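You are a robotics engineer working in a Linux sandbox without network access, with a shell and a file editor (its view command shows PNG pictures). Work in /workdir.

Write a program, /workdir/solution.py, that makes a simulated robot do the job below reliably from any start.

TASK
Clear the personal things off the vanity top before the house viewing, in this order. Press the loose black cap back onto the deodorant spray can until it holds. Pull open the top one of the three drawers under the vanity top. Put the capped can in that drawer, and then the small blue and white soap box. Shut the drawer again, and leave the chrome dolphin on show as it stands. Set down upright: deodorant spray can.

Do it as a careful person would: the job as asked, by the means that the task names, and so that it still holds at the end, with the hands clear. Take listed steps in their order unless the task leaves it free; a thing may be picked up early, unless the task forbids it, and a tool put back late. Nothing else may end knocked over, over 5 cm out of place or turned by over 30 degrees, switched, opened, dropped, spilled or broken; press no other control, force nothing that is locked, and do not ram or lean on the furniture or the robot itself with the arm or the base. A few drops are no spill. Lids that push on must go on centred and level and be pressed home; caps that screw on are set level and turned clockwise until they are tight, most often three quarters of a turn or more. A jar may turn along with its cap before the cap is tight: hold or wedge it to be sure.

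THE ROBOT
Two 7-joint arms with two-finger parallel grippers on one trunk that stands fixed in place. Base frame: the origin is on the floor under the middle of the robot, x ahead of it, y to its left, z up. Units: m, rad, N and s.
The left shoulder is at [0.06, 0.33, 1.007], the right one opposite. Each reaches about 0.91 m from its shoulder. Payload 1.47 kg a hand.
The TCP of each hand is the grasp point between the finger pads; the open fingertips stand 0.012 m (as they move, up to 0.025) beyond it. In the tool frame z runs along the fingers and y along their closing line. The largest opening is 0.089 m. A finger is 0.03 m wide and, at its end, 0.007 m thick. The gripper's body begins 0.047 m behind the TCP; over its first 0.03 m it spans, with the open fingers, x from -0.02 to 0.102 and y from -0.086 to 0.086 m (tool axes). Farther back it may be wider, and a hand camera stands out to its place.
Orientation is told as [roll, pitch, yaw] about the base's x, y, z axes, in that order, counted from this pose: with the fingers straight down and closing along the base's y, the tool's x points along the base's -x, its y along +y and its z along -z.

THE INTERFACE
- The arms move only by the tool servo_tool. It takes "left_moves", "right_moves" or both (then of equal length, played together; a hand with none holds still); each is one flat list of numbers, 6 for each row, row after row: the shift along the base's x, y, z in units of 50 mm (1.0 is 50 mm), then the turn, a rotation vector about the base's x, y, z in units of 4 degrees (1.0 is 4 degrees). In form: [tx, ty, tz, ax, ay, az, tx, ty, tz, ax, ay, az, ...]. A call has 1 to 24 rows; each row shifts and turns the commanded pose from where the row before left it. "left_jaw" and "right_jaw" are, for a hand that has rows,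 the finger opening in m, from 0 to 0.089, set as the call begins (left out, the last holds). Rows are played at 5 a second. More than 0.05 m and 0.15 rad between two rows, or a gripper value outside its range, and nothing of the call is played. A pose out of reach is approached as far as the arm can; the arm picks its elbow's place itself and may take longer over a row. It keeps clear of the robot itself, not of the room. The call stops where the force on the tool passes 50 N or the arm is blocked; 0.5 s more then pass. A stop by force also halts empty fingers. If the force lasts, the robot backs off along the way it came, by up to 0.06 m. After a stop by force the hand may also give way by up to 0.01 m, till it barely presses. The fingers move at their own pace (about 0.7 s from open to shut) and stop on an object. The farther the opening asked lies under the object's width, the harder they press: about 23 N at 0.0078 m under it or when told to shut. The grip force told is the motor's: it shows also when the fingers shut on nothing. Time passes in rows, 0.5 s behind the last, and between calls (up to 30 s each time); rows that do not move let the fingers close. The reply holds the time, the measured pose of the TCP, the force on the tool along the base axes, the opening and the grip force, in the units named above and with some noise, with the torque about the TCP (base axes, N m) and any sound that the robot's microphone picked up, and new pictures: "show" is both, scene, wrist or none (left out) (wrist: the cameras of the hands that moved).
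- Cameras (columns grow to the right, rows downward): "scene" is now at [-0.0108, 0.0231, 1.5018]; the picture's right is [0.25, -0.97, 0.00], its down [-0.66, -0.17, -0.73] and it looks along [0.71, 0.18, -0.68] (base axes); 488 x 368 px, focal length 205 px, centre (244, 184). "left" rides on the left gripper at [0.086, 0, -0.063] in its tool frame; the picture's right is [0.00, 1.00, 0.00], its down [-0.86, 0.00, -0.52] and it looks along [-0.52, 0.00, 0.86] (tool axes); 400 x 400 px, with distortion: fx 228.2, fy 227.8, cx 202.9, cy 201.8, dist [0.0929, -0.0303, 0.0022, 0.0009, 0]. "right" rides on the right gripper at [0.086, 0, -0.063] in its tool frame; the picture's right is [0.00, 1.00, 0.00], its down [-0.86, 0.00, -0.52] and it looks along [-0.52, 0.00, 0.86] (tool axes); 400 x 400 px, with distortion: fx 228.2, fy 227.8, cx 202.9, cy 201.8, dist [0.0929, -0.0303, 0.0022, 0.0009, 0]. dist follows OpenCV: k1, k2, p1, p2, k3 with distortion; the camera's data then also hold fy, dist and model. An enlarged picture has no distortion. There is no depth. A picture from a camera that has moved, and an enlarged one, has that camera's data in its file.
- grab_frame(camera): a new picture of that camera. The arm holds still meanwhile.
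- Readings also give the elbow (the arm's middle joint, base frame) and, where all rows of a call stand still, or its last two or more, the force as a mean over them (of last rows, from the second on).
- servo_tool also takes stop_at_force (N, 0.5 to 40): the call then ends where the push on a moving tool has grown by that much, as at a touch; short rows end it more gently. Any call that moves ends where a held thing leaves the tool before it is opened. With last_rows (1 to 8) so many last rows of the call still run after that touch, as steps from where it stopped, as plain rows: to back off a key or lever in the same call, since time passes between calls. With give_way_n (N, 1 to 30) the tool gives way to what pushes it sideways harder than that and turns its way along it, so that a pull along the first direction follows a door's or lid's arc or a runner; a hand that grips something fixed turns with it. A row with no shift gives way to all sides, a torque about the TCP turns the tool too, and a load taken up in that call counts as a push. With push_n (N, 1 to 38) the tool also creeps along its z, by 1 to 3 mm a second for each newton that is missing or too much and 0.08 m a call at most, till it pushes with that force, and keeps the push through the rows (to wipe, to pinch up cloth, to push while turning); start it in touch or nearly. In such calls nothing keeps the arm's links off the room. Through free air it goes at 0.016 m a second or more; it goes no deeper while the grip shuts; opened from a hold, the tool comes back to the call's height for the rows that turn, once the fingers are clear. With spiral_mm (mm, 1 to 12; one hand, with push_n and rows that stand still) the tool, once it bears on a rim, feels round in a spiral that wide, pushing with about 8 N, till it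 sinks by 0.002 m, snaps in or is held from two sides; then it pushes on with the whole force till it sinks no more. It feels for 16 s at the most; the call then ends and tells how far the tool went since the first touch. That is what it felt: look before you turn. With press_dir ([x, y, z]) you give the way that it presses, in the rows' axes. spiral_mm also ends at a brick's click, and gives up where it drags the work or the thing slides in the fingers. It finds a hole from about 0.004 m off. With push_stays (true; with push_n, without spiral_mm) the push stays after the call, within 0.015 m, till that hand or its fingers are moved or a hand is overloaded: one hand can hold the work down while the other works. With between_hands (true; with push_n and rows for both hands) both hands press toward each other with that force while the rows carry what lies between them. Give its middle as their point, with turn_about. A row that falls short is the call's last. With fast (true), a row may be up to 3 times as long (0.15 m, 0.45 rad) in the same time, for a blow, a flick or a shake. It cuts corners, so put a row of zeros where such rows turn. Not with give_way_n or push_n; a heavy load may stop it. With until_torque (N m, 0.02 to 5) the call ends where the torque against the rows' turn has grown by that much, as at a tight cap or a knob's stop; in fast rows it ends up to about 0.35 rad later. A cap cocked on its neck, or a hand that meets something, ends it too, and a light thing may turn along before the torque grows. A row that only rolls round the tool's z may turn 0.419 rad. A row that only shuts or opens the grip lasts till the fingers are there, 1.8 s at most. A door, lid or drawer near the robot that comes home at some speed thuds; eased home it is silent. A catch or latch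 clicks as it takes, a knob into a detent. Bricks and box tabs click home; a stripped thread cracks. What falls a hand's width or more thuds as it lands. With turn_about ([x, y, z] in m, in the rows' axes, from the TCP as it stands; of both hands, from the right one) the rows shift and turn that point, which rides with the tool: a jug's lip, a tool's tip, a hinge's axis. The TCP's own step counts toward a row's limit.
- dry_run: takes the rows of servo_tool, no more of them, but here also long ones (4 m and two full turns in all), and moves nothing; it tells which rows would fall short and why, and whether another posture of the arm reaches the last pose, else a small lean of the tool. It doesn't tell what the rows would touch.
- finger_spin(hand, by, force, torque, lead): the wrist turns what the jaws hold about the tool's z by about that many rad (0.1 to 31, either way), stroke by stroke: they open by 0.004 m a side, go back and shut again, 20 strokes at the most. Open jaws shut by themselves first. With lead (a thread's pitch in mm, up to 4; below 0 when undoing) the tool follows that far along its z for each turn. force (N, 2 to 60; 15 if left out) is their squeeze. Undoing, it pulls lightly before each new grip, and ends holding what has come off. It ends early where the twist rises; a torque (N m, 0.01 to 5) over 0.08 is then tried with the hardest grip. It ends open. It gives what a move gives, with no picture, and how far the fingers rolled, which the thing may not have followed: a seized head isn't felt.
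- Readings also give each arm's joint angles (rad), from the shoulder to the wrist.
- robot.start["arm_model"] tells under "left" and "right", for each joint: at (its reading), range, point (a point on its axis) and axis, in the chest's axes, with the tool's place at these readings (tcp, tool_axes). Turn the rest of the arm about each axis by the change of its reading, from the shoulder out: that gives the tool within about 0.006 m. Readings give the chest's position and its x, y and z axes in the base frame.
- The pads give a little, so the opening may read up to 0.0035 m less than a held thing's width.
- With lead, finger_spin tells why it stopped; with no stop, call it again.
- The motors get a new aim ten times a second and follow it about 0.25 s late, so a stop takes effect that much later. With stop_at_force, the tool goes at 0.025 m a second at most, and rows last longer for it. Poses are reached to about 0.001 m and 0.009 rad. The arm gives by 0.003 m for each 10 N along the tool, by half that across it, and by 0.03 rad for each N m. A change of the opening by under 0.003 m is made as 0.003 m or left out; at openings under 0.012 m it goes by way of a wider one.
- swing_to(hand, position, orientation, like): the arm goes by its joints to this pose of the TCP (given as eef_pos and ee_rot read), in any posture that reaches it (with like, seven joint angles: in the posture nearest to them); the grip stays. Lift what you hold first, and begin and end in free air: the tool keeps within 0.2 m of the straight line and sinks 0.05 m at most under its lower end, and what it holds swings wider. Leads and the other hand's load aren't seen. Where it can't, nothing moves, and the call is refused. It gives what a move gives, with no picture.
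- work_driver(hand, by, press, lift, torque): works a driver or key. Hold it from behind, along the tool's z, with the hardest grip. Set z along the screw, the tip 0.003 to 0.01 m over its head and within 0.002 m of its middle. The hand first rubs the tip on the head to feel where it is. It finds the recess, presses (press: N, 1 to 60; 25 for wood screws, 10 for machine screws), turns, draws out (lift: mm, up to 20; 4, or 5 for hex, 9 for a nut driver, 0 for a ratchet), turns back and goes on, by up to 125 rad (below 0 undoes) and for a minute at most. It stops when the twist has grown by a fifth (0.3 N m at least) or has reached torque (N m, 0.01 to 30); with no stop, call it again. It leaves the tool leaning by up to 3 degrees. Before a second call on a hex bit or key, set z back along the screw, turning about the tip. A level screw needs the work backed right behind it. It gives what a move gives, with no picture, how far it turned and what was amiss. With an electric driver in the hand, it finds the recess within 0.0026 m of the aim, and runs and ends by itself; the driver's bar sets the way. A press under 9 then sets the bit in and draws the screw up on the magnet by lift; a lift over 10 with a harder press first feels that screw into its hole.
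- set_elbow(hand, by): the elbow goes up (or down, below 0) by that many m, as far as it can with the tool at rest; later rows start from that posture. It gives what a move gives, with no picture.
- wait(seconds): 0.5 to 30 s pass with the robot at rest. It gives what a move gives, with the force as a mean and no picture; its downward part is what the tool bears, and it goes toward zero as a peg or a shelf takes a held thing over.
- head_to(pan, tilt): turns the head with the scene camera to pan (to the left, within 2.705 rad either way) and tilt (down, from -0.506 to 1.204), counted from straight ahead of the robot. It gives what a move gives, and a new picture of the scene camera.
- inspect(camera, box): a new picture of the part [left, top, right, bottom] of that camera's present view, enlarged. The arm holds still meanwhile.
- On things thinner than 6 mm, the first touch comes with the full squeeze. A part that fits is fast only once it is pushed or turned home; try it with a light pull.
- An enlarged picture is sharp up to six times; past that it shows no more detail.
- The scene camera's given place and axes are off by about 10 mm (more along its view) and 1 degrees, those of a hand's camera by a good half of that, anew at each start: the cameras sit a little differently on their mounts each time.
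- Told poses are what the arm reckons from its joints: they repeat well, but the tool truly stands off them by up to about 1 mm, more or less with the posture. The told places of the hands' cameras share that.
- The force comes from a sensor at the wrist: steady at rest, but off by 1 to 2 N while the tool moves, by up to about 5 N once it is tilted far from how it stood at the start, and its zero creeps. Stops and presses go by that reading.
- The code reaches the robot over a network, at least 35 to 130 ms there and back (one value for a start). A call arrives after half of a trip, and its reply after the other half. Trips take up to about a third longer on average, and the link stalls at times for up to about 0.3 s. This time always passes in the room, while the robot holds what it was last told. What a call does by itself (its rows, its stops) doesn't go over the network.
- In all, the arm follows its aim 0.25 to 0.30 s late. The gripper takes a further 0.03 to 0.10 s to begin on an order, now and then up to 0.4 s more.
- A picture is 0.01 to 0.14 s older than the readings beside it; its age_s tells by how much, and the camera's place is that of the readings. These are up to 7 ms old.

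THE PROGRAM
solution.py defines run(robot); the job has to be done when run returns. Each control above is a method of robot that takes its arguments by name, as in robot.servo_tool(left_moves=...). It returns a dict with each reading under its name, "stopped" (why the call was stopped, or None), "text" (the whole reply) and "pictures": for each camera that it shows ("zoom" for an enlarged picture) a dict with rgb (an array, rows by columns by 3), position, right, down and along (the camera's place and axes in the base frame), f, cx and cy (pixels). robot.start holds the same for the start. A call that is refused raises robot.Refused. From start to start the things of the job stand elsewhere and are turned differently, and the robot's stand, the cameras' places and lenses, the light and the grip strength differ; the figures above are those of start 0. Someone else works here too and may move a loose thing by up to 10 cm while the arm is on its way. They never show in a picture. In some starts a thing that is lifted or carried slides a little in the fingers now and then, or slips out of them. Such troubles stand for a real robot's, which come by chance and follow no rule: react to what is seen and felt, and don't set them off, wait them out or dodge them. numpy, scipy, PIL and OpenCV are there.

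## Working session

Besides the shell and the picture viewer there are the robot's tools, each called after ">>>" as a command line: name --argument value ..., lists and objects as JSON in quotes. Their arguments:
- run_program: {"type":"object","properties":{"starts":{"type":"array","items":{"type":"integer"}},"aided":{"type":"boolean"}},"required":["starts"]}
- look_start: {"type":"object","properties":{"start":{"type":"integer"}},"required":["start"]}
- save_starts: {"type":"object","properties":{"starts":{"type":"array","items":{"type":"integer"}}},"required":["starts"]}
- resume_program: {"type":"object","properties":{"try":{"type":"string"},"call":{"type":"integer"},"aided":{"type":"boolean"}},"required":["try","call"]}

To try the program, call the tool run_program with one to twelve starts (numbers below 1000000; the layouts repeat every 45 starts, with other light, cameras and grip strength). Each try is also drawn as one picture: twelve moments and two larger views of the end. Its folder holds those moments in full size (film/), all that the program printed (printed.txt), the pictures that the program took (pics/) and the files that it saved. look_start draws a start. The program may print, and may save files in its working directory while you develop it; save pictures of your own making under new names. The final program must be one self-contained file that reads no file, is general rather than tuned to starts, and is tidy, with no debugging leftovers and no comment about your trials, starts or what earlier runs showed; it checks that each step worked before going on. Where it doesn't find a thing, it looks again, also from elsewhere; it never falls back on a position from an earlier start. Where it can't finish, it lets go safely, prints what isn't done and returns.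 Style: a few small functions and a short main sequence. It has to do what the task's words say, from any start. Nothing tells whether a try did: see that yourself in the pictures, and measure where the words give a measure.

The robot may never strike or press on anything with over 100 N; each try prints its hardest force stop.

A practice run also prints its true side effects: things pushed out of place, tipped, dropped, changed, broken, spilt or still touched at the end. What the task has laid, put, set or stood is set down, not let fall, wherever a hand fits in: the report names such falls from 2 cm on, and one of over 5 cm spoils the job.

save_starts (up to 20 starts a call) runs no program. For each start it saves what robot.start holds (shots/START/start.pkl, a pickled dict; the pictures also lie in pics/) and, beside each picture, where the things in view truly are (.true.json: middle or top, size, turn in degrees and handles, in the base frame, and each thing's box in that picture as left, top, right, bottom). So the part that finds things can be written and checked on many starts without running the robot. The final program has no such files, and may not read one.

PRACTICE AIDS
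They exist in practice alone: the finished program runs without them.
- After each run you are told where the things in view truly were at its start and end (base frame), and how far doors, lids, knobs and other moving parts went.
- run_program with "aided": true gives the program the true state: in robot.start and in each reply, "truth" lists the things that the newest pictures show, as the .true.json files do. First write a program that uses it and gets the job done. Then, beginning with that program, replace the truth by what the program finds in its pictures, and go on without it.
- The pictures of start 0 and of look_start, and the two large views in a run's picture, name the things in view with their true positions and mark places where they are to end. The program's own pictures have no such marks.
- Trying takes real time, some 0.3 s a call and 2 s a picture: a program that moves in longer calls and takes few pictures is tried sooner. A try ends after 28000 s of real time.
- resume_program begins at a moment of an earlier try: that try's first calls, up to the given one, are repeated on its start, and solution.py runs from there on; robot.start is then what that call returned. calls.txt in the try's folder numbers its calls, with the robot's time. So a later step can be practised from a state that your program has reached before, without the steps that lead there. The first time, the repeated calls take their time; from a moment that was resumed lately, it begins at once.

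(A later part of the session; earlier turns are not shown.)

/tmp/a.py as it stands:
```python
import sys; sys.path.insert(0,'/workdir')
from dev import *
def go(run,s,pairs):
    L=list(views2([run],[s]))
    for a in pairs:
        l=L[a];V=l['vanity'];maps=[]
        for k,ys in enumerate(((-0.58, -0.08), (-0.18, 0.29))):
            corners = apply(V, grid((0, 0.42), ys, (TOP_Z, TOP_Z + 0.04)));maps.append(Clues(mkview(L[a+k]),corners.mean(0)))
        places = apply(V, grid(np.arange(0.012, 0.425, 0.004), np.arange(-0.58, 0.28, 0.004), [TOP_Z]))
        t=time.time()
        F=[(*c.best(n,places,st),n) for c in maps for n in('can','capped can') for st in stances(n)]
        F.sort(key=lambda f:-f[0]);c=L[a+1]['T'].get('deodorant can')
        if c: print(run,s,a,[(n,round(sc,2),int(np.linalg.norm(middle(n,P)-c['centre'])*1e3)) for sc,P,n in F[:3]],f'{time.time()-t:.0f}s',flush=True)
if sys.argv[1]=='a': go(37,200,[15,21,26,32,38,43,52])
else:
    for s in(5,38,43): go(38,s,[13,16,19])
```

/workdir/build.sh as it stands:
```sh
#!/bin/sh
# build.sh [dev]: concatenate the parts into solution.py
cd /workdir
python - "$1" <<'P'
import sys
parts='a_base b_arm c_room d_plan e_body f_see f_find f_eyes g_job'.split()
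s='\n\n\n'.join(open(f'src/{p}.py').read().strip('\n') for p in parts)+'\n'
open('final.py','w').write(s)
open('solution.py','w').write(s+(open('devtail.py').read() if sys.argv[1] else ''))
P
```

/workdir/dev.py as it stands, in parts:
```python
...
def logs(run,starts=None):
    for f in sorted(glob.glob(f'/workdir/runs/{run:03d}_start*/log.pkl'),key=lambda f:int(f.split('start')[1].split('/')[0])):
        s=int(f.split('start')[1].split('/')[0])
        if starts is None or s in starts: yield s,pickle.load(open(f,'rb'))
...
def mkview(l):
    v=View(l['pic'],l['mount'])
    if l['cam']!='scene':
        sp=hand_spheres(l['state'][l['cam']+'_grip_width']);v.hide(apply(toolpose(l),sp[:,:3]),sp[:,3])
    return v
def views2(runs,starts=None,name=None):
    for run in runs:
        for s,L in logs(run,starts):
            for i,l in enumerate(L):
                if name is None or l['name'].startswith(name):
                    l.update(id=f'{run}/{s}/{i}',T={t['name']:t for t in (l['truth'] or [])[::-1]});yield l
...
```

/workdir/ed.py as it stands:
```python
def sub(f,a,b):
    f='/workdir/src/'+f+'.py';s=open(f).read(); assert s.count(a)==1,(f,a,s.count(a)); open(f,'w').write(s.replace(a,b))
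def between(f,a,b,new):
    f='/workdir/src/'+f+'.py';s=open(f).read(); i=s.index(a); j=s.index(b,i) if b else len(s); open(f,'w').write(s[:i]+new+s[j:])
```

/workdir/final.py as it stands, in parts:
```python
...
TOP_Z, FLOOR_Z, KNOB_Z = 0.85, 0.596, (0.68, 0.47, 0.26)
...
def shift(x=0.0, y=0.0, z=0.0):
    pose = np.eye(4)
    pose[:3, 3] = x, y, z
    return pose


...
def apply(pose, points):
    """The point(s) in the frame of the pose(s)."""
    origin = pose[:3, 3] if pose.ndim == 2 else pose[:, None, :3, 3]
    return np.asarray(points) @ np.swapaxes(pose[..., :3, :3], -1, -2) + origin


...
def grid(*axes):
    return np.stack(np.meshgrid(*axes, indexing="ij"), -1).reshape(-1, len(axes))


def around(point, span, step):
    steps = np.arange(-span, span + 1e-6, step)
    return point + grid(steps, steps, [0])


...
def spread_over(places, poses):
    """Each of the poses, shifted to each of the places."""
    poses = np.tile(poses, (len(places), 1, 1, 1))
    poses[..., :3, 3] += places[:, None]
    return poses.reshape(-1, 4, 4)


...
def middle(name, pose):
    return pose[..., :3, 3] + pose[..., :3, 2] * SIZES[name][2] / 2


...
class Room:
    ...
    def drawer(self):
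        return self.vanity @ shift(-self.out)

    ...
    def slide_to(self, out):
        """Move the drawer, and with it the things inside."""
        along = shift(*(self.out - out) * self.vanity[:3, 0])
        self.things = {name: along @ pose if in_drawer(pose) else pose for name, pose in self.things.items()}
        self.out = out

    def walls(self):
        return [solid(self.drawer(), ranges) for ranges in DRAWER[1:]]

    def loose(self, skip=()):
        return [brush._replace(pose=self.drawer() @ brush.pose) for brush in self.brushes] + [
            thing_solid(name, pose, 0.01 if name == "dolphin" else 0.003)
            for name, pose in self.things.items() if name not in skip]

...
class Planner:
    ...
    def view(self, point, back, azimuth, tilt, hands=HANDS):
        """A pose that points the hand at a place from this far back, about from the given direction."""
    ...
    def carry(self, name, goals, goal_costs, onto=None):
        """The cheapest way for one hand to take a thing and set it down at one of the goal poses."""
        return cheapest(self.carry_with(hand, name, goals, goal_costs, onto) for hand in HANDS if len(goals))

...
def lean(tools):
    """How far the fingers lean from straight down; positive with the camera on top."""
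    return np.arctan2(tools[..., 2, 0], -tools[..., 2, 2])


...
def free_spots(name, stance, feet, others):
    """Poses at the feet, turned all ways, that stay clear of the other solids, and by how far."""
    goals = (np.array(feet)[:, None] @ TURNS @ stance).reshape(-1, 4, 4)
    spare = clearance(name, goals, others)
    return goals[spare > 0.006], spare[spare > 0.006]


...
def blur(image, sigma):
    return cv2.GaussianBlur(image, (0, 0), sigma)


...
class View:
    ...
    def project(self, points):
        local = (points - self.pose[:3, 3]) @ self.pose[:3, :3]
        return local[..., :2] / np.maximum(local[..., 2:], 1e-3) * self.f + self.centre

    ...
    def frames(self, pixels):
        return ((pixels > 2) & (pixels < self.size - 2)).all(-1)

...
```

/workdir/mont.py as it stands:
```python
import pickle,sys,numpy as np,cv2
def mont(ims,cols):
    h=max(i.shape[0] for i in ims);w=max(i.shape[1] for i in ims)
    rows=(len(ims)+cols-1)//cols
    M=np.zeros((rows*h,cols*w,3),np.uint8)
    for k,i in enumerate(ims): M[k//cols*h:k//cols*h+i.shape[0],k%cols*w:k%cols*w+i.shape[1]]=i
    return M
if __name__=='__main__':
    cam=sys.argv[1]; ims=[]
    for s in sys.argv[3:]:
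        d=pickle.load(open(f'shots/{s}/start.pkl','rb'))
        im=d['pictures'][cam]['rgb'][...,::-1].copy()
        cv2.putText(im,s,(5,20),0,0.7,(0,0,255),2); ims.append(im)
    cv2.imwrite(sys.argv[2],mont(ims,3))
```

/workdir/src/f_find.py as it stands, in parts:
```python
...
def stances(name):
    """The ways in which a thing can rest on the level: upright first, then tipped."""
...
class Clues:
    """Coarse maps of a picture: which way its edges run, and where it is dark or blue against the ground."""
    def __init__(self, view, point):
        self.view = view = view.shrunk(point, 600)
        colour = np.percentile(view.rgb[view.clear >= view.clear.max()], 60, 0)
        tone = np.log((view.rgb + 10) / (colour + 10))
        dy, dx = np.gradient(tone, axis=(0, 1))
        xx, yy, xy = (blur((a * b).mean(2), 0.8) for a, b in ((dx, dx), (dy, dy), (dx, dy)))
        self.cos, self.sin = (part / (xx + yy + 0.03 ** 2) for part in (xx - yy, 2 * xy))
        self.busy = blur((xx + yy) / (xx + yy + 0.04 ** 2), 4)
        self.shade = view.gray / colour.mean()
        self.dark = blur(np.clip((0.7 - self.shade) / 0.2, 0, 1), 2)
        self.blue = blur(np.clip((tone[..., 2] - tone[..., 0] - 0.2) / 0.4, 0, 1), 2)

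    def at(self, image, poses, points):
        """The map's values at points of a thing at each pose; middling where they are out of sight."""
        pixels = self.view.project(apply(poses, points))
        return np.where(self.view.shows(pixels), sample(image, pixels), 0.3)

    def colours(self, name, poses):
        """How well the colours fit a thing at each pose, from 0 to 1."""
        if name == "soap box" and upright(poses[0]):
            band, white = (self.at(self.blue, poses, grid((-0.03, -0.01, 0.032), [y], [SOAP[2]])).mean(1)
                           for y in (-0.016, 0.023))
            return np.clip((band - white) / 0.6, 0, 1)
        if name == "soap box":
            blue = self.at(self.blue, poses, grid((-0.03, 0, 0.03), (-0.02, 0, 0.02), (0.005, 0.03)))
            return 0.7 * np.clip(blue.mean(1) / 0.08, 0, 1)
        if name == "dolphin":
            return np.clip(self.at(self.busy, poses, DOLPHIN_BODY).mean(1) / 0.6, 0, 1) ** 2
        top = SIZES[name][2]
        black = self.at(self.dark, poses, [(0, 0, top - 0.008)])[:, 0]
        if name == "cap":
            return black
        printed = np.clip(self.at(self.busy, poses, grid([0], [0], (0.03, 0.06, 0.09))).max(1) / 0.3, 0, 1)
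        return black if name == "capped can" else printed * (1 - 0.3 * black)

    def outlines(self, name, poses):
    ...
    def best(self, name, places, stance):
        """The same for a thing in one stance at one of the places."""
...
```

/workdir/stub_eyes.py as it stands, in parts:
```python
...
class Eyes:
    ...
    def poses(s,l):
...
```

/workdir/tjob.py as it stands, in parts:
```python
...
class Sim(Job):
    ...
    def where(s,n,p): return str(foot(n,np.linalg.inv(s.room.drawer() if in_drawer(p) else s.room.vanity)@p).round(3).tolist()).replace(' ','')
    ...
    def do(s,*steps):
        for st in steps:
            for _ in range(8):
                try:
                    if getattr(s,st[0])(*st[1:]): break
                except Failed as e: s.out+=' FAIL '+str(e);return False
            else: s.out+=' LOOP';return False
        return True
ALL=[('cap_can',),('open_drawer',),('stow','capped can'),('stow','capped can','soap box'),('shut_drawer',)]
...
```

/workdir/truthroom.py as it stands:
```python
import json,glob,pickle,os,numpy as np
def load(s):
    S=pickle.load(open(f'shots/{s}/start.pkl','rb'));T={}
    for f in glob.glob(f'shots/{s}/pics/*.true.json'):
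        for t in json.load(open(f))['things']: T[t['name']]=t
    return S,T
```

```bash
cd /workdir; export OMP_NUM_THREADS=1 OPENBLAS_NUM_THREADS=1; python - <<'E'
from ed import *
sub('f_find','''        printed = np.clip(self.at(self.busy, poses, grid([0], [0], (0.03, 0.06, 0.09))).max(1) / 0.3, 0, 1)
        return black if name == "capped can" else printed * (1 - 0.3 * black)
''','''        printed = self.at(self.printed, poses, grid([0], [0], np.arange(0.02, 0.11, 0.02))).mean(1)
        return np.minimum(printed / 0.8, 1) * (1 - 0.3 * black)
''')
sub('f_find','''        if name == "cap":
            return black
''','''        if name != "can":
            return black
''')
sub('f_find','''        self.shade = view.gray / colour.mean()
        self.dark = blur(np.clip((0.7 - self.shade) / 0.2, 0, 1), 2)
''','''        self.dark = blur(np.clip((0.7 - view.gray / colour.mean()) / 0.2, 0, 1), 2)
        self.printed = np.minimum(self.busy / 0.3 + self.dark, 1)
''')
E
grep -n "shade" src/*.py; (python /tmp/a.py a > /tmp/e1.txt 2>&1 &); python /tmp/a.py b > /tmp/e2.txt 2>&1; sleep 5; cat /tmp/e1.txt /tmp/e2.txt | sed 's/np.float64//g'
```

```text
37 200 15 [('capped can', (0.45), 265), ('can', (0.45), 407), ('capped can', (0.43), 385)] 26s
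37 200 21 [('capped can', (0.41), 318), ('capped can', (0.4), 319), ('can', (0.37), 20)] 24s
37 200 26 [('capped can', (0.51), 37), ('can', (0.48), 36), ('capped can', (0.38), 326)] 23s
37 200 32 [('capped can', (0.45), 265), ('capped can', (0.45), 40), ('can', (0.44), 407)] 21s
37 200 38 [('capped can', (0.41), 318), ('capped can', (0.4), 320), ('can', (0.39), 20)] 23s
37 200 43 [('capped can', (0.51), 39), ('can', (0.49), 38), ('capped can', (0.38), 331)] 21s
37 200 52 [('can', (0.58), 33), ('capped can', (0.45), 235), ('capped can', (0.42), 355)] 14s
38 5 13 [('can', (0.64), 2), ('capped can', (0.38), 290), ('can', (0.37), 263)] 25s
38 5 16 [('can', (0.58), 32), ('can', (0.52), 35), ('capped can', (0.52), 306)] 22s
38 5 19 [('can', (0.55), 33), ('can', (0.43), 29), ('capped can', (0.38), 219)] 23s
38 38 13 [('can', (0.63), 2), ('capped can', (0.35), 41), ('can', (0.34), 324)] 23s
38 38 16 [('capped can', (0.46), 364), ('can', (0.46), 31), ('capped can', (0.45), 364)] 23s
38 38 19 [('can', (0.41), 37), ('capped can', (0.37), 277), ('can', (0.36), 48)] 23s
38 43 13 [('can', (0.71), 1), ('capped can', (0.34), 314), ('can', (0.33), 295)] 13s
38 43 16 [('capped can', (0.49), 347), ('capped can', (0.47), 348), ('can', (0.46), 3)] 11s
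38 43 19 [('can', (0.59), 2), ('capped can', (0.36), 256), ('capped can', (0.35), 256)] 11s
```

```bash
cd /workdir; export OMP_NUM_THREADS=1 OPENBLAS_NUM_THREADS=1; cat > /tmp/b.py <<'E'
import sys; sys.path.insert(0,'/workdir')
from dev import *
ims=[]
for run,s,a in((37,200,16),(37,200,22),(37,200,53),(38,5,17),(38,38,17),(38,43,17)):
    l=list(views2([run],[s]))[a];V=l['vanity'];p=np.array(l['T']['deodorant can']['centre'])
    corners = apply(V, grid((0, 0.42), (-.18,.29), (TOP_Z, TOP_Z + 0.04)));C=Clues(mkview(l),corners.mean(0))
    places = apply(V, grid(np.arange(0.012, 0.425, 0.004), np.arange(-0.58, 0.28, 0.004), [TOP_Z]));st=stances('can')[1]
    sc,P=C.best('can',around(np.r_[p[:2],TOP_Z],.006,.003),st)
    places = places[C.view.frames(C.view.project(places + middle('can', st[0])))]
    col=C.colours('can',spread_over(places,st));c=C.colours('can',P[None])[0]
    print(l['id'],round(sc,2),'col',round(c,2),'black',C.at(C.dark,P[None],[(0,0,.146)]).round(2),'rank',(col>=c-1e-6).sum(),'of',len(col),C.at(C.printed,P[None],grid([0],[0],np.arange(.02,.11,.02))).round(2))
    ims+=[cv2.resize(np.dstack([(m*255).astype(np.uint8)]*3),(400,400)) for m in(C.printed,C.dark)]
cv2.imwrite('v/a.png',mont(ims,4))
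E
python /tmp/b.py
```

```text
37/200/16 0.6 col 0.9 black [[0.34]] rank 72338 of 496280 [[1. 1. 1. 1. 1.]]
37/200/22 0.58 col 1.0 black [[0.]] rank 47030 of 642240 [[1. 1. 1. 1. 1.]]
37/200/53 0.69 col 1.0 black [[0.]] rank 43906 of 498240 [[1. 1. 1. 1. 1.]]
38/5/17 0.69 col 1.0 black [[0.]] rank 54632 of 612000 [[1. 1. 1. 1. 1.]]
38/38/17 0.6 col 0.99 black [[0.02]] rank 44692 of 650040 [[1. 1. 1. 1. 1.]]
38/43/17 0.54 col 0.99 black [[0.]] rank 52897 of 648440 [[1.   0.65 0.49 0.81 1.  ]]
```

View /workdir/v/a.png

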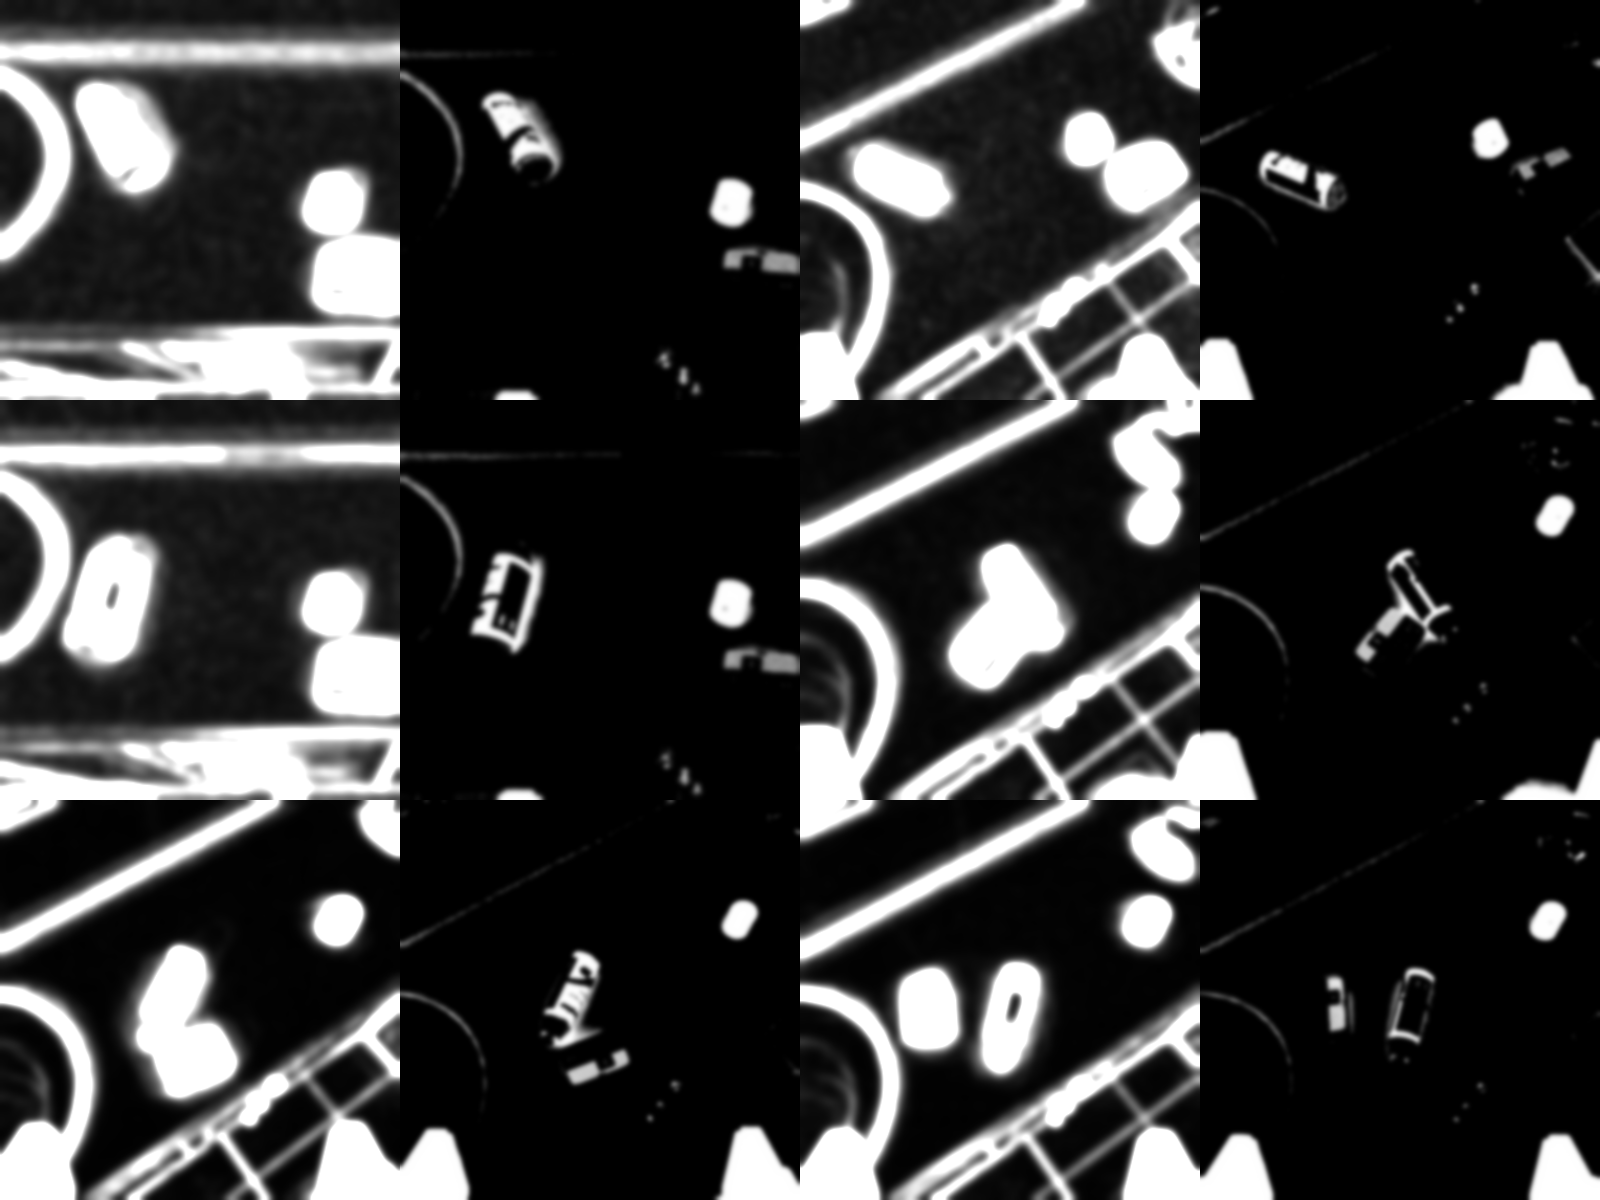

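```bash
cd /workdir; export OMP_NUM_THREADS=1 OPENBLAS_NUM_THREADS=1; sed -i 's/np.arange(0.02, 0.11, 0.02))).mean(1)/np.arange(0, 0.15, 0.02))).mean(1)/; s/printed \/ 0.8, 1/printed \/ 0.85, 1/' src/f_find.py; python /tmp/b.py
```

```text
37/200/16 0.6 col 0.9 black [[0.34]] rank 34610 of 496280 [[1. 1. 1. 1. 1.]]
37/200/22 0.58 col 1.0 black [[0.]] rank 11236 of 642240 [[1. 1. 1. 1. 1.]]
37/200/53 0.69 col 1.0 black [[0.]] rank 13590 of 498240 [[1. 1. 1. 1. 1.]]
38/5/17 0.69 col 1.0 black [[0.]] rank 16563 of 612000 [[1. 1. 1. 1. 1.]]
38/38/17 0.6 col 0.99 black [[0.02]] rank 10777 of 650040 [[1. 1. 1. 1. 1.]]
38/43/17 0.59 col 0.93 black [[0.]] rank 22582 of 648440 [[1.   0.37 0.26 0.69 1.  ]]
```

```bash
cd /workdir; export OMP_NUM_THREADS=1 OPENBLAS_NUM_THREADS=1; (python /tmp/a.py a > /tmp/e1.txt 2>&1; python ev10.py >> /tmp/e1.txt 2>&1 &) & python /tmp/a.py b > /tmp/e2.txt 2>&1; sleep 190; cat /tmp/e1.txt /tmp/e2.txt | sed 's/np.float64//g'
```

```text
37 200 15 [('can', (0.61), 1), ('capped can', (0.45), 265), ('capped can', (0.43), 385)] 13s
37 200 21 [('can', (0.54), 32), ('capped can', (0.41), 318), ('capped can', (0.4), 319)] 13s
37 200 26 [('can', (0.63), 36), ('capped can', (0.51), 37), ('capped can', (0.38), 326)] 13s
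37 200 32 [('can', (0.6), 1), ('capped can', (0.45), 265), ('capped can', (0.45), 40)] 12s
37 200 38 [('can', (0.55), 31), ('capped can', (0.41), 318), ('capped can', (0.4), 320)] 13s
37 200 43 [('can', (0.64), 33), ('capped can', (0.51), 39), ('capped can', (0.38), 331)] 13s
37 200 52 [('can', (0.69), 2), ('capped can', (0.45), 235), ('capped can', (0.42), 355)] 13s
base lying 5/14:0.73/0.61 5/15:0.73/0.60 5/16:0.70/0.57 5/17:0.69/0.57 5/18:0.74/0.59 5/19:0.46/0.37! 5/20:0.71/0.57 5/21:0.76/0.58 5/22:0.75/0.58 5/23:0.73/0.60 5/24:0.75/0.57 38/14:0.63/0.54 38/15:0.70/0.60 38/16:0.59/0.46 38/17:0.59/0.45 38/18:0.64/0.49 38/19:0.43/0.39 38/20:0.62/0.50 38/21:0.70/0.56 38/22:0.64/0.50 38/23:0.63/0.44 38/24:0.60/0.54 43/14:0.71/0.56 43/15:0.73/0.57 43/16:0.66/0.55 43/17:0.61/0.51 43/18:0.69/0.56 43/20:0.59/0.49 43/21:0.65/0.51 43/22:0.71/0.59 43/23:0.72/0.54 43/24:0.69/0.60 200/14:0.58/0.35 200/16:0.61/0.59 200/22:0.57/0.54 200/27:0.63/0.65! 200/33:0.60/0.57 200/39:0.59/0.55 200/44:0.63/0.66! 200/45:0.70/0.64 200/49:0.59/0.53 200/50:0.56/0.55 200/51:0.51/0.42! 200/53:0.69/0.58 200/54:0.71/0.58 200/58:0.64/0.65! 200/59:0.68/0.63 200/60:0.66/0.69!
   up examine can 22 score min/med 0.68 0.72 err max 4.1 margin to capped 0.37
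   up survey_top 33 score min/med 0.41 0.71 err max 4.1 margin to capped 0.3
   up track can 28 score min/med 0.58 0.7 err max 3.0 margin to capped 0.38
38 5 13 [('can', (0.73), 0), ('capped can', (0.38), 290), ('capped can', (0.31), 253)] 11s
38 5 16 [('can', (0.71), 2), ('can', (0.7), 2), ('capped can', (0.52), 306)] 13s
38 5 19 [('can', (0.71), 1), ('can', (0.45), 13), ('capped can', (0.38), 219)] 13s
38 38 13 [('can', (0.64), 1), ('capped can', (0.35), 41), ('capped can', (0.33), 338)] 13s
38 38 16 [('can', (0.59), 2), ('can', (0.59), 2), ('capped can', (0.46), 364)] 13s
38 38 19 [('can', (0.62), 5), ('can', (0.42), 6), ('capped can', (0.37), 277)] 12s
38 43 13 [('can', (0.71), 1), ('capped can', (0.34), 314), ('capped can', (0.31), 5)] 12s
38 43 16 [('can', (0.59), 3), ('can', (0.59), 3), ('capped can', (0.49), 347)] 12s
38 43 19 [('can', (0.59), 2), ('capped can', (0.36), 256), ('capped can', (0.35), 256)] 12s
```

```bash
cd /workdir; export OMP_NUM_THREADS=1 OPENBLAS_NUM_THREADS=1; cat > ev12.py <<'E'
# first-stage can search on logged surveys: ev12.py part
from dev import *
part=int(sys.argv[1]);k=0
for run in(35,36,37):
  for s,_ in logs(run):
    k+=1
    if k%2!=part or s==200: continue
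    L=list(views2([run],[s]));out=[]
    for a in [i for i,l in enumerate(L) if l['name'].startswith('survey_top') and L[i+1]['name'].startswith('survey_top')][:2]:
        l=L[a];V=l['vanity'];maps=[]
        for j,ys in enumerate(((-0.58, -0.08), (-0.18, 0.29))):
            corners = apply(V, grid((0, 0.42), ys, (TOP_Z, TOP_Z + 0.04)));maps.append(Clues(mkview(L[a+j]),corners.mean(0)))
        places = apply(V, grid(np.arange(0.012, 0.425, 0.004), np.arange(-0.58, 0.28, 0.004), [TOP_Z]))
        F=[(*c.best(n,places,st),n) for c in maps for n in('can','capped can') for st in stances(n)]
        F.sort(key=lambda f:-f[0]);c=L[a+1]['T'].get('deodorant can') or l['T'].get('deodorant can')
        if c:
            sc,P,n=F[0];e=lambda n,P:int(np.linalg.norm((middle(n,P)-c['centre'])[:2])*1e3)
            rival=max([f[0] for f in F if f[2]!=n or e(f[2],f[1])>15]);out.append(f"#{a} {n} {sc:.2f} e{e(n,P)} rival {rival:.2f}")
    print(run,s,' | '.join(out),flush=True)
E
(python ev12.py 0 > /tmp/e1.txt 2>&1 &) ; timeout 570 python ev12.py 1 > /tmp/e2.txt 2>&1; cat /tmp/e1.txt /tmp/e2.txt
```

```text
35 97 #4 can 0.68 e0 rival 0.38 | #14 capped can 0.77 e1 rival 0.43
35 103 #4 can 0.65 e3 rival 0.37 | #14 capped can 0.74 e0 rival 0.42
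35 112 #4 can 0.75 e3 rival 0.37 | #15 can 0.66 e6 rival 0.50
35 123 #4 can 0.72 e1 rival 0.37 | #14 capped can 0.82 e0 rival 0.47
35 130 #4 can 0.69 e0 rival 0.32 | #14 capped can 0.77 e2 rival 0.41
35 134 #4 can 0.75 e1 rival 0.46 | #14 capped can 0.81 e1 rival 0.51
36 137 #4 can 0.72 e0 rival 0.40 | #14 capped can 0.81 e0 rival 0.43
36 139 #4 can 0.69 e2 rival 0.41 | #14 capped can 0.79 e2 rival 0.51
36 145 #4 can 0.66 e3 rival 0.42 | #14 capped can 0.77 e5 rival 0.45
36 150 #4 can 0.71 e1 rival 0.42 | #14 capped can 0.82 e1 rival 0.44
36 152 #4 can 0.72 e0 rival 0.44 | #14 capped can 0.80 e1 rival 0.48
36 154 #4 can 0.78 e0 rival 0.32 | #14 capped can 0.83 e1 rival 0.43
37 201 #4 can 0.73 e1 rival 0.46 | #14 capped can 0.78 e0 rival 0.49
37 204 #4 can 0.73 e0 rival 0.34 | #14 capped can 0.80 e2 rival 0.46
37 206 #4 can 0.69 e0 rival 0.38 | #14 capped can 0.80 e0 rival 0.45
37 208 #4 can 0.68 e1 rival 0.42 | #14 capped can 0.79 e4 rival 0.51
37 211 #4 can 0.70 e0 rival 0.33 | #14 capped can 0.80 e1 rival 0.45
35 91 #4 can 0.73 e0 rival 0.38 | #13 can 0.66 e1 rival 0.37
35 98 #4 can 0.74 e2 rival 0.34 | #14 capped can 0.82 e3 rival 0.44
35 104 #4 can 0.73 e1 rival 0.40 | #13 can 0.72 e1 rival 0.51
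35 120 #4 can 0.72 e0 rival 0.41 | #14 capped can 0.81 e2 rival 0.45
35 124 #4 can 0.70 e0 rival 0.33 | #14 capped can 0.79 e3 rival 0.45
35 132 #4 can 0.67 e4 rival 0.44 | #14 capped can 0.79 e2 rival 0.56
36 135 #4 can 0.74 e1 rival 0.38 | #14 capped can 0.83 e1 rival 0.42
36 138 #4 can 0.72 e1 rival 0.40 | #14 capped can 0.78 e1 rival 0.45
36 141 #4 can 0.69 e2 rival 0.48 | #14 capped can 0.80 e1 rival 0.50
36 146 #4 can 0.60 e1 rival 0.40 | #14 capped can 0.78 e2 rival 0.48
36 151 #4 can 0.65 e1 rival 0.33 | #14 capped can 0.76 e2 rival 0.43
36 153 #4 can 0.72 e3 rival 0.38 | #14 capped can 0.81 e2 rival 0.49
37 203 #4 can 0.67 e3 rival 0.40 | #14 capped can 0.81 e0 rival 0.51
37 205 #4 can 0.75 e0 rival 0.46 | #15 capped can 0.81 e1 rival 0.46
37 207 #4 can 0.77 e0 rival 0.37 | #14 capped can 0.85 e1 rival 0.43
37 209 #4 can 0.66 e2 rival 0.46 | #9 can 0.71 e1 rival 0.52
37 212 #4 can 0.62 e2 rival 0.37 | #14 capped can 0.78 e2 rival 0.47
```

```bash
cd /workdir; diff src_try28/d_plan.py src_old7/d_plan.py | head -120; diff src_try28/g_job.py src_old7/g_job.py | head -60; ls -la src_try28 src_old7 | head -30; cat runs/037_start208/notes.txt | tail -32 | cut -c1-150
```

```text
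6a7
> JAW = {"cap": 0.064, "can": 0.062, "capped can": 0.062, "soap box": 0.078}  # just clear of the thing
129c130
<         jaw, skip = opening(name, self.room.things[name]), (name, onto)
---
>         jaw, skip = JAW[name], (name, onto)
172,173c173,174
<         (x, y, _), spot = room.place(name), emptiest(room, name)
<         inside, gate, entry = np.clip(y, -0.11, 0.11), spot[1], apply(room.drawer(), spot)
---
>         (x, y, _), entry = room.place(name), emptiest(room, name)
>         inside, gate = np.clip(y, -0.11, 0.11), apply(np.linalg.inv(room.vanity), entry)[1]
200,204c201,202
<         costs = [self.stand(hand, picks, opening(name, poses[0]), skip=(name,))[1] for hand in HANDS]
<         return np.minimum(np.reshape(costs, (-1, len(poses))).min(0), 4)
< 
<     def stow(self, name):
<         return self.carry(name, *drawer_spots(self.room, name))
---
>         costs = [self.stand(hand, picks, JAW[name], skip=(name,))[1].reshape(-1, len(poses)) for hand in HANDS]
>         return np.minimum(np.min(costs, (0, 1)), 4)
207c205
<         """The cheapest way to carry a thing to a place on the top from which its next move can be made."""
---
>         """The cheapest way to carry a thing to a place on the top from which it is easily taken again."""
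210,214c208,209
<         costs = costs if name in ROUND else costs + self.awkwardness(name, goals)
<         for _ in range(9):
<             plan = self.carry(name, goals, costs)
<             if plan is None or name in ROUND and not lying(stance):
<                 break
---
>         plan = self.carry(name, goals, costs if name in ROUND else costs + self.awkwardness(name, goals))
>         for _ in range(8 if plan and rolling(name, stance) else 0):
216c211
<             sequel = self.set_aside(name, np.eye(4)) if name in ROUND else self.stow(name)
---
>             righting = self.set_aside(name, np.eye(4))
218c213
<             if sequel:
---
>             if righting:
221a217
>             plan = self.carry(name, goals, costs)
322,326d317
< def opening(name, pose):
<     """An opening of the fingers that is just clear of a thing."""
<     return 0.015 + (2 * RADIUS if name in ROUND else SOAP[2] if lying(pose) else SOAP[1])
< 
< 
337c328
<         palm = np.array([sphere for sphere in hand_spheres(opening(name, pose)) if sphere[2] < -0.05])
---
>         palm = hand_spheres(JAW[name])[hand_spheres(JAW[name])[:, 2] < -0.05]
351c342
<     point = summit(name, pose) - (0, 0, 0.005)
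---
>     point = foot(name, pose) + (0, 0, max(height(name, pose) / 2, 0.029))
369,380c360,365
< def next_stances(room, name):
<     """How to set a thing down, best first: a round thing as near upright as can be, the soap box as it lies.
< 
<     Where the drawer opens too little for the hand to reach its floor, the soap box goes in on end.
<     """
<     pose = room.things[name]
<     if name in ROUND:
<         tips = [0] if upright(pose) else [0, np.pi / 2] if pose[2, 2] > -0.7 else [np.pi / 2, np.pi]
<         return [resting(name, turn(y=tip)) for tip in tips]
<     on_end = abs(pose[2, 0]) > 0.7
<     ends = [turn(y=np.pi / 2), turn(y=-np.pi / 2)] if room.out < 0.19 and not on_end else []
<     return [resting(name, tip) for tip in ends + [turn(z=-heading(pose[:3, int(on_end)])) @ pose]]
---
> def next_stances(name, pose):
>     """How to set a thing down, best first: the soap box as it lies, a round thing as near upright as can be."""
>     if name == "soap box":
>         return [resting(name, turn(z=-heading(pose[:3, int(abs(pose[2, 0]) > 0.7)])) @ pose)]
>     tips = [0] if upright(pose) else [0, np.pi / 2] if pose[2, 2] > -0.7 else [np.pi / 2, np.pi]
>     return [resting(name, turn(y=tip)) for tip in tips]
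398c383
<     """Where, in its own frame, the drawer's open floor is farthest from walls, overhang and other things."""
---
>     """The point over the drawer's open floor that is farthest from its walls, the overhang and other things."""
402c387
<     return points[np.argmin((gaps ** -4).sum(0))]
---
>     return apply(room.drawer(), points[np.argmin((gaps ** -4).sum(0))])
410,411c395,396
<     raised = [shift(z=0.04) @ pose for pose in feet] * (name == "soap box")
<     stance = next_stances(room, name)[0]
---
>     raised = [shift(z=0.03) @ pose for pose in feet] * (name == "soap box")
>     stance = next_stances(name, room.things[name])[0]
414c399
<     if name in ROUND and not in_drawer(room.things.get("soap box", shift(z=TOP_Z))):
---
>     if name != "soap box" and not in_drawer(room.things.get("soap box", room.vanity @ shift(z=TOP_Z))):
5c5
< Load = namedtuple("Load", "name hold jaw")  # a held thing, the tool's pose on it and the opening that frees it
---
> Load = namedtuple("Load", "name hold")  # a held thing, and the tool's pose relative to it
84c84
<             self.release(load.jaw)
---
>             self.release(JAW[load.name])
93,94c93,94
<         pick, jaw = self.eyes.track(self.hand, name) @ hold, opening(name, self.room.things[name])
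<         self.body.grip(self.hand, jaw)
---
>         pick = self.eyes.track(self.hand, name) @ hold
>         self.body.grip(self.hand, JAW[name])
101c101
<             self.body.grip(self.hand, jaw)
---
>             self.body.grip(self.hand, JAW[name])
103c103
<         self.load = Load(name, hold, jaw)
---
>         self.load = Load(name, hold)
114c114
<         name, hold, _ = self.load
---
>         name, hold = self.load
131c131
<         self.release(self.load.jaw)
---
>         self.release(JAW[name])
230c230
<         for stance in next_stances(self.room, name):
---
>         for stance in next_stances(name, self.room.things[name]):
273c273
<         self.release(self.load.jaw)
---
>         self.release(JAW["cap"])
290c290
<             plan = self.plan.stow(name)
---
>             plan = self.plan.carry(name, *drawer_spots(self.room, name))
src_old7:
total 112
drwxr-xr-x  2 agent agent  4096 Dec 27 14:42 .
drwxr-xr-x 18 agent agent  4096 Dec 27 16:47 ..
-rw-r--r--  1 agent agent  3711 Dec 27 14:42 a_base.py
-rw-r--r--  1 agent agent  5166 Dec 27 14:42 b_arm.py
-rw-r--r--  1 agent agent  5788 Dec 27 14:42 c_room.py
-rw-r--r--  1 agent agent 26103 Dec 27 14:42 d_plan.py
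-rw-r--r--  1 agent agent  2389 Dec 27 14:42 e_body.py
-rw-r--r--  1 agent agent  7711 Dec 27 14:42 f_eyes.py
-rw-r--r--  1 agent agent 12751 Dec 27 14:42 f_find.py
-rw-r--r--  1 agent agent  8279 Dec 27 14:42 f_see.py
-rw-r--r--  1 agent agent 15878 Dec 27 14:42 g_job.py

src_try28:
total 112
drwxr-xr-x  2 agent agent  4096 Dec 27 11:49 .
drwxr-xr-x 18 agent agent  4096 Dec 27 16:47 ..
-rw-r--r--  1 agent agent  3711 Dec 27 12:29 a_base.py
-rw-r--r--  1 agent agent  5166 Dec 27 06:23 b_arm.py
-rw-r--r--  1 agent agent  5788 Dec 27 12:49 c_room.py
-rw-r--r--  1 agent agent 26585 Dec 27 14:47 d_plan.py
-rw-r--r--  1 agent agent  2389 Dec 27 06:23 e_body.py
-rw-r--r--  1 agent agent  7711 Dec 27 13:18 f_eyes.py
-rw-r--r--  1 agent agent 12751 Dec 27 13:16 f_find.py
-rw-r--r--  1 agent agent  8279 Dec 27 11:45 f_see.py
-rw-r--r--  1 agent agent 15894 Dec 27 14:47 g_job.py
308 #29 examine capped can -> capped can [-0.053  0.136  0.596] 1.0 0.64 err [-0.  1.] tilt 0
324 #31 examine capped can -> capped can [-0.053  0.136  0.596] 1.0 0.64 err [-0.  1.] tilt 0
355 #34 examine soap box -> soap box [0.311 0.149 0.85 ] 1.0 0.77 err [0. 2.] tilt 0
355 #35 examine dolphin -> dolphin [ 0.239 -0.405  0.85 ] 1.0 0.71 
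355 carry soap box None
355 carry soap box ('right', 1.7, [0.25, 0.25])
382 #36 track soap box -> soap box [0.312 0.149 0.85 ] 1.0 0.83 err [1. 2.] tilt 0
386 #37 track soap box -> soap box [0.312 0.149 0.85 ] 1.0 0.81 err [1. 1.] tilt 0
389 #38 track soap box -> soap box [0.317 0.148 0.85 ] 1.0 0.62 err [ 4. -2.] tilt 0
402 lower 0.0007 [-0.1 -1.2  0.7]
403 #38 track soap box -> soap box [0.06 0.06 0.85] 1.0 0.62 err [-240.  117.] tilt 0
426 #40 examine capped can -> capped can [-0.053  0.135  0.596] 1.0 0.61 err [-0.  0.] tilt 0
455 #43 examine soap box -> soap box [0.061 0.06  0.85 ] 1.0 0.78 err [0. 2.] tilt 0
455 #44 examine dolphin -> dolphin [ 0.24  -0.405  0.85 ] 1.0 0.72 
455 carry soap box None
455 carry soap box ('right', 1.4, [0.25, 0.25])
455 FAILED the hand does not fit into the drawer with the soap box
500 #46 examine capped can -> capped can [-0.053  0.136  0.596] 1.0 0.64 err [0. 1.] tilt 0
528 #49 examine soap box -> soap box [0.061 0.06  0.85 ] 1.0 0.78 err [1. 2.] tilt 0
528 #50 examine dolphin -> dolphin [ 0.24  -0.404  0.85 ] 1.0 0.71 
528 carry soap box None
528 carry soap box ('right', 1.4, [0.25, 0.25])
528 FAILED the hand does not fit into the drawer with the soap box
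564 #52 examine capped can -> capped can [-0.053  0.135  0.596] 1.0 0.63 err [-0.  1.] tilt 0
590 #55 examine soap box -> soap box [0.061 0.06  0.85 ] 1.0 0.78 err [0. 2.] tilt 0
590 #56 examine dolphin -> dolphin [ 0.239 -0.405  0.85 ] 1.0 0.71 
590 carry soap box None
590 carry soap box ('right', 1.4, [0.25, 0.25])
590 FAILED the hand does not fit into the drawer with the soap box
608 slide 0.0 ('left', 0.5, [-0.75])
644 out 0.0007
662 out -0.003
```

View /workdir/runs/037_start208/film.png

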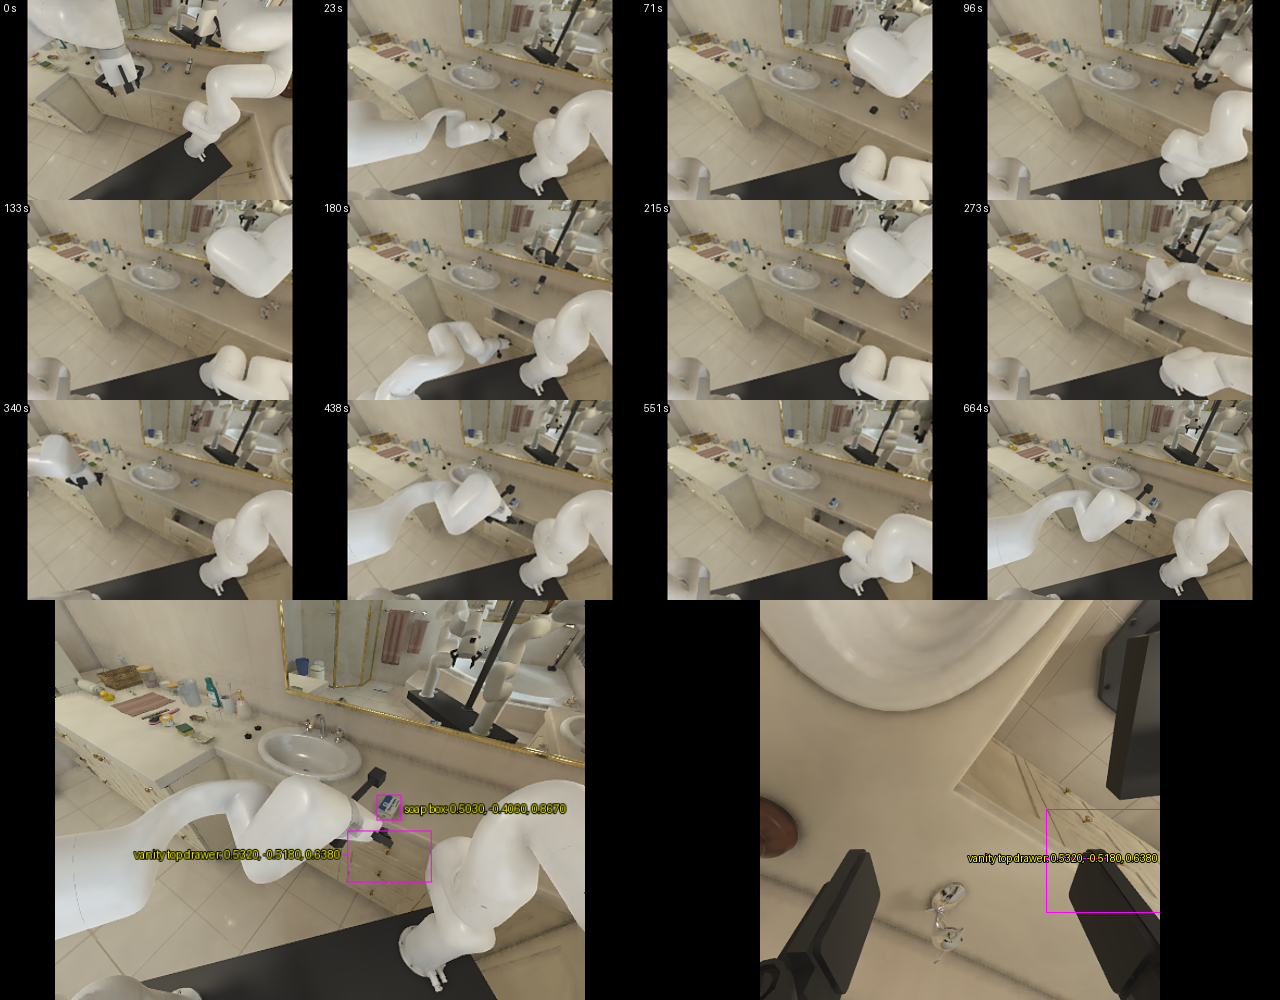

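```bash
cd /workdir; export OMP_NUM_THREADS=1 OPENBLAS_NUM_THREADS=1; cat > /tmp/a.py <<'E'
import sys; sys.path.insert(0,'/workdir')
from tjob import *
s=Sim(28);s.do(*ALL);print(s.out);room=s.room
for out in(.155,.16):
  room.slide_to(out)
  for h in(.05,.07,.09,.1,.11,.13):
    feet=[room.drawer()@shift(x,y,FLOOR_Z+h) for x in np.arange(.09,.16,.01) for y in np.arange(-.12,.1,.03)]
    goals,spare=free_spots('soap box',np.eye(4),feet,room.walls()+room.loose(('soap box',)))
    p=s.plan.carry('soap box',goals,np.zeros(len(goals)))
    print(out,h,p and (p.hand,round(p.cost,1),lean(p.poses['place']).round(2),s.where('soap box',p.poses['goal']),p.poses['place'][2,3].round(3)),flush=True)
E
python /tmp/a.py; grep -n " 45[0-9]\.\| 42[0-9]\." runs/037_start208/calls.txt | head; ls shots | tr '\n' ' '
```

```text
28 | cap r c0.9 t+0.2 L0.19  lK0.15 | capped can r c8.6 t-0.3 E L0.03 -0.3 IN[0.1,0.135,0.596] | soap box r c1.7 t+0.2 L0.04 +0.2 top[0.06,0.06,0.85] FAIL the hand does not fit into the drawer with the soap box
0.155 0.05 None
0.155 0.07 None
0.155 0.09 None
0.155 0.1 None
0.155 0.11 None
0.155 0.13 None
0.16 0.05 None
0.16 0.07 None
0.16 0.09 None
0.16 0.1 None
0.16 0.11 None
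0.16 0.13 None
169:169 421.9 s swing_to
170:170 423.9 s servo_tool
171:171 425.5 s servo_tool
172:172 425.6 s inspect
173:173 428.9 s inspect
179:179 450.2 s swing_to
180:180 452.8 s swing_to
181:181 454.2 s servo_tool
182:182 455.2 s servo_tool
183:183 455.3 s inspect
0 1 10 11 12 13 14 15 16 17 18 19 2 20 21 22 23 24 25 26 27 28 29 3 30 31 32 33 34 35 36 37 38 39 4 40 41 42 43 44 48 5 50 58 6 7 8 87 9 
```

```bash
cd /workdir; ./build.sh dev; python -m pyflakes final.py 2>/dev/null; awk 'length>114' final.py | wc -l
```

```text
0
```

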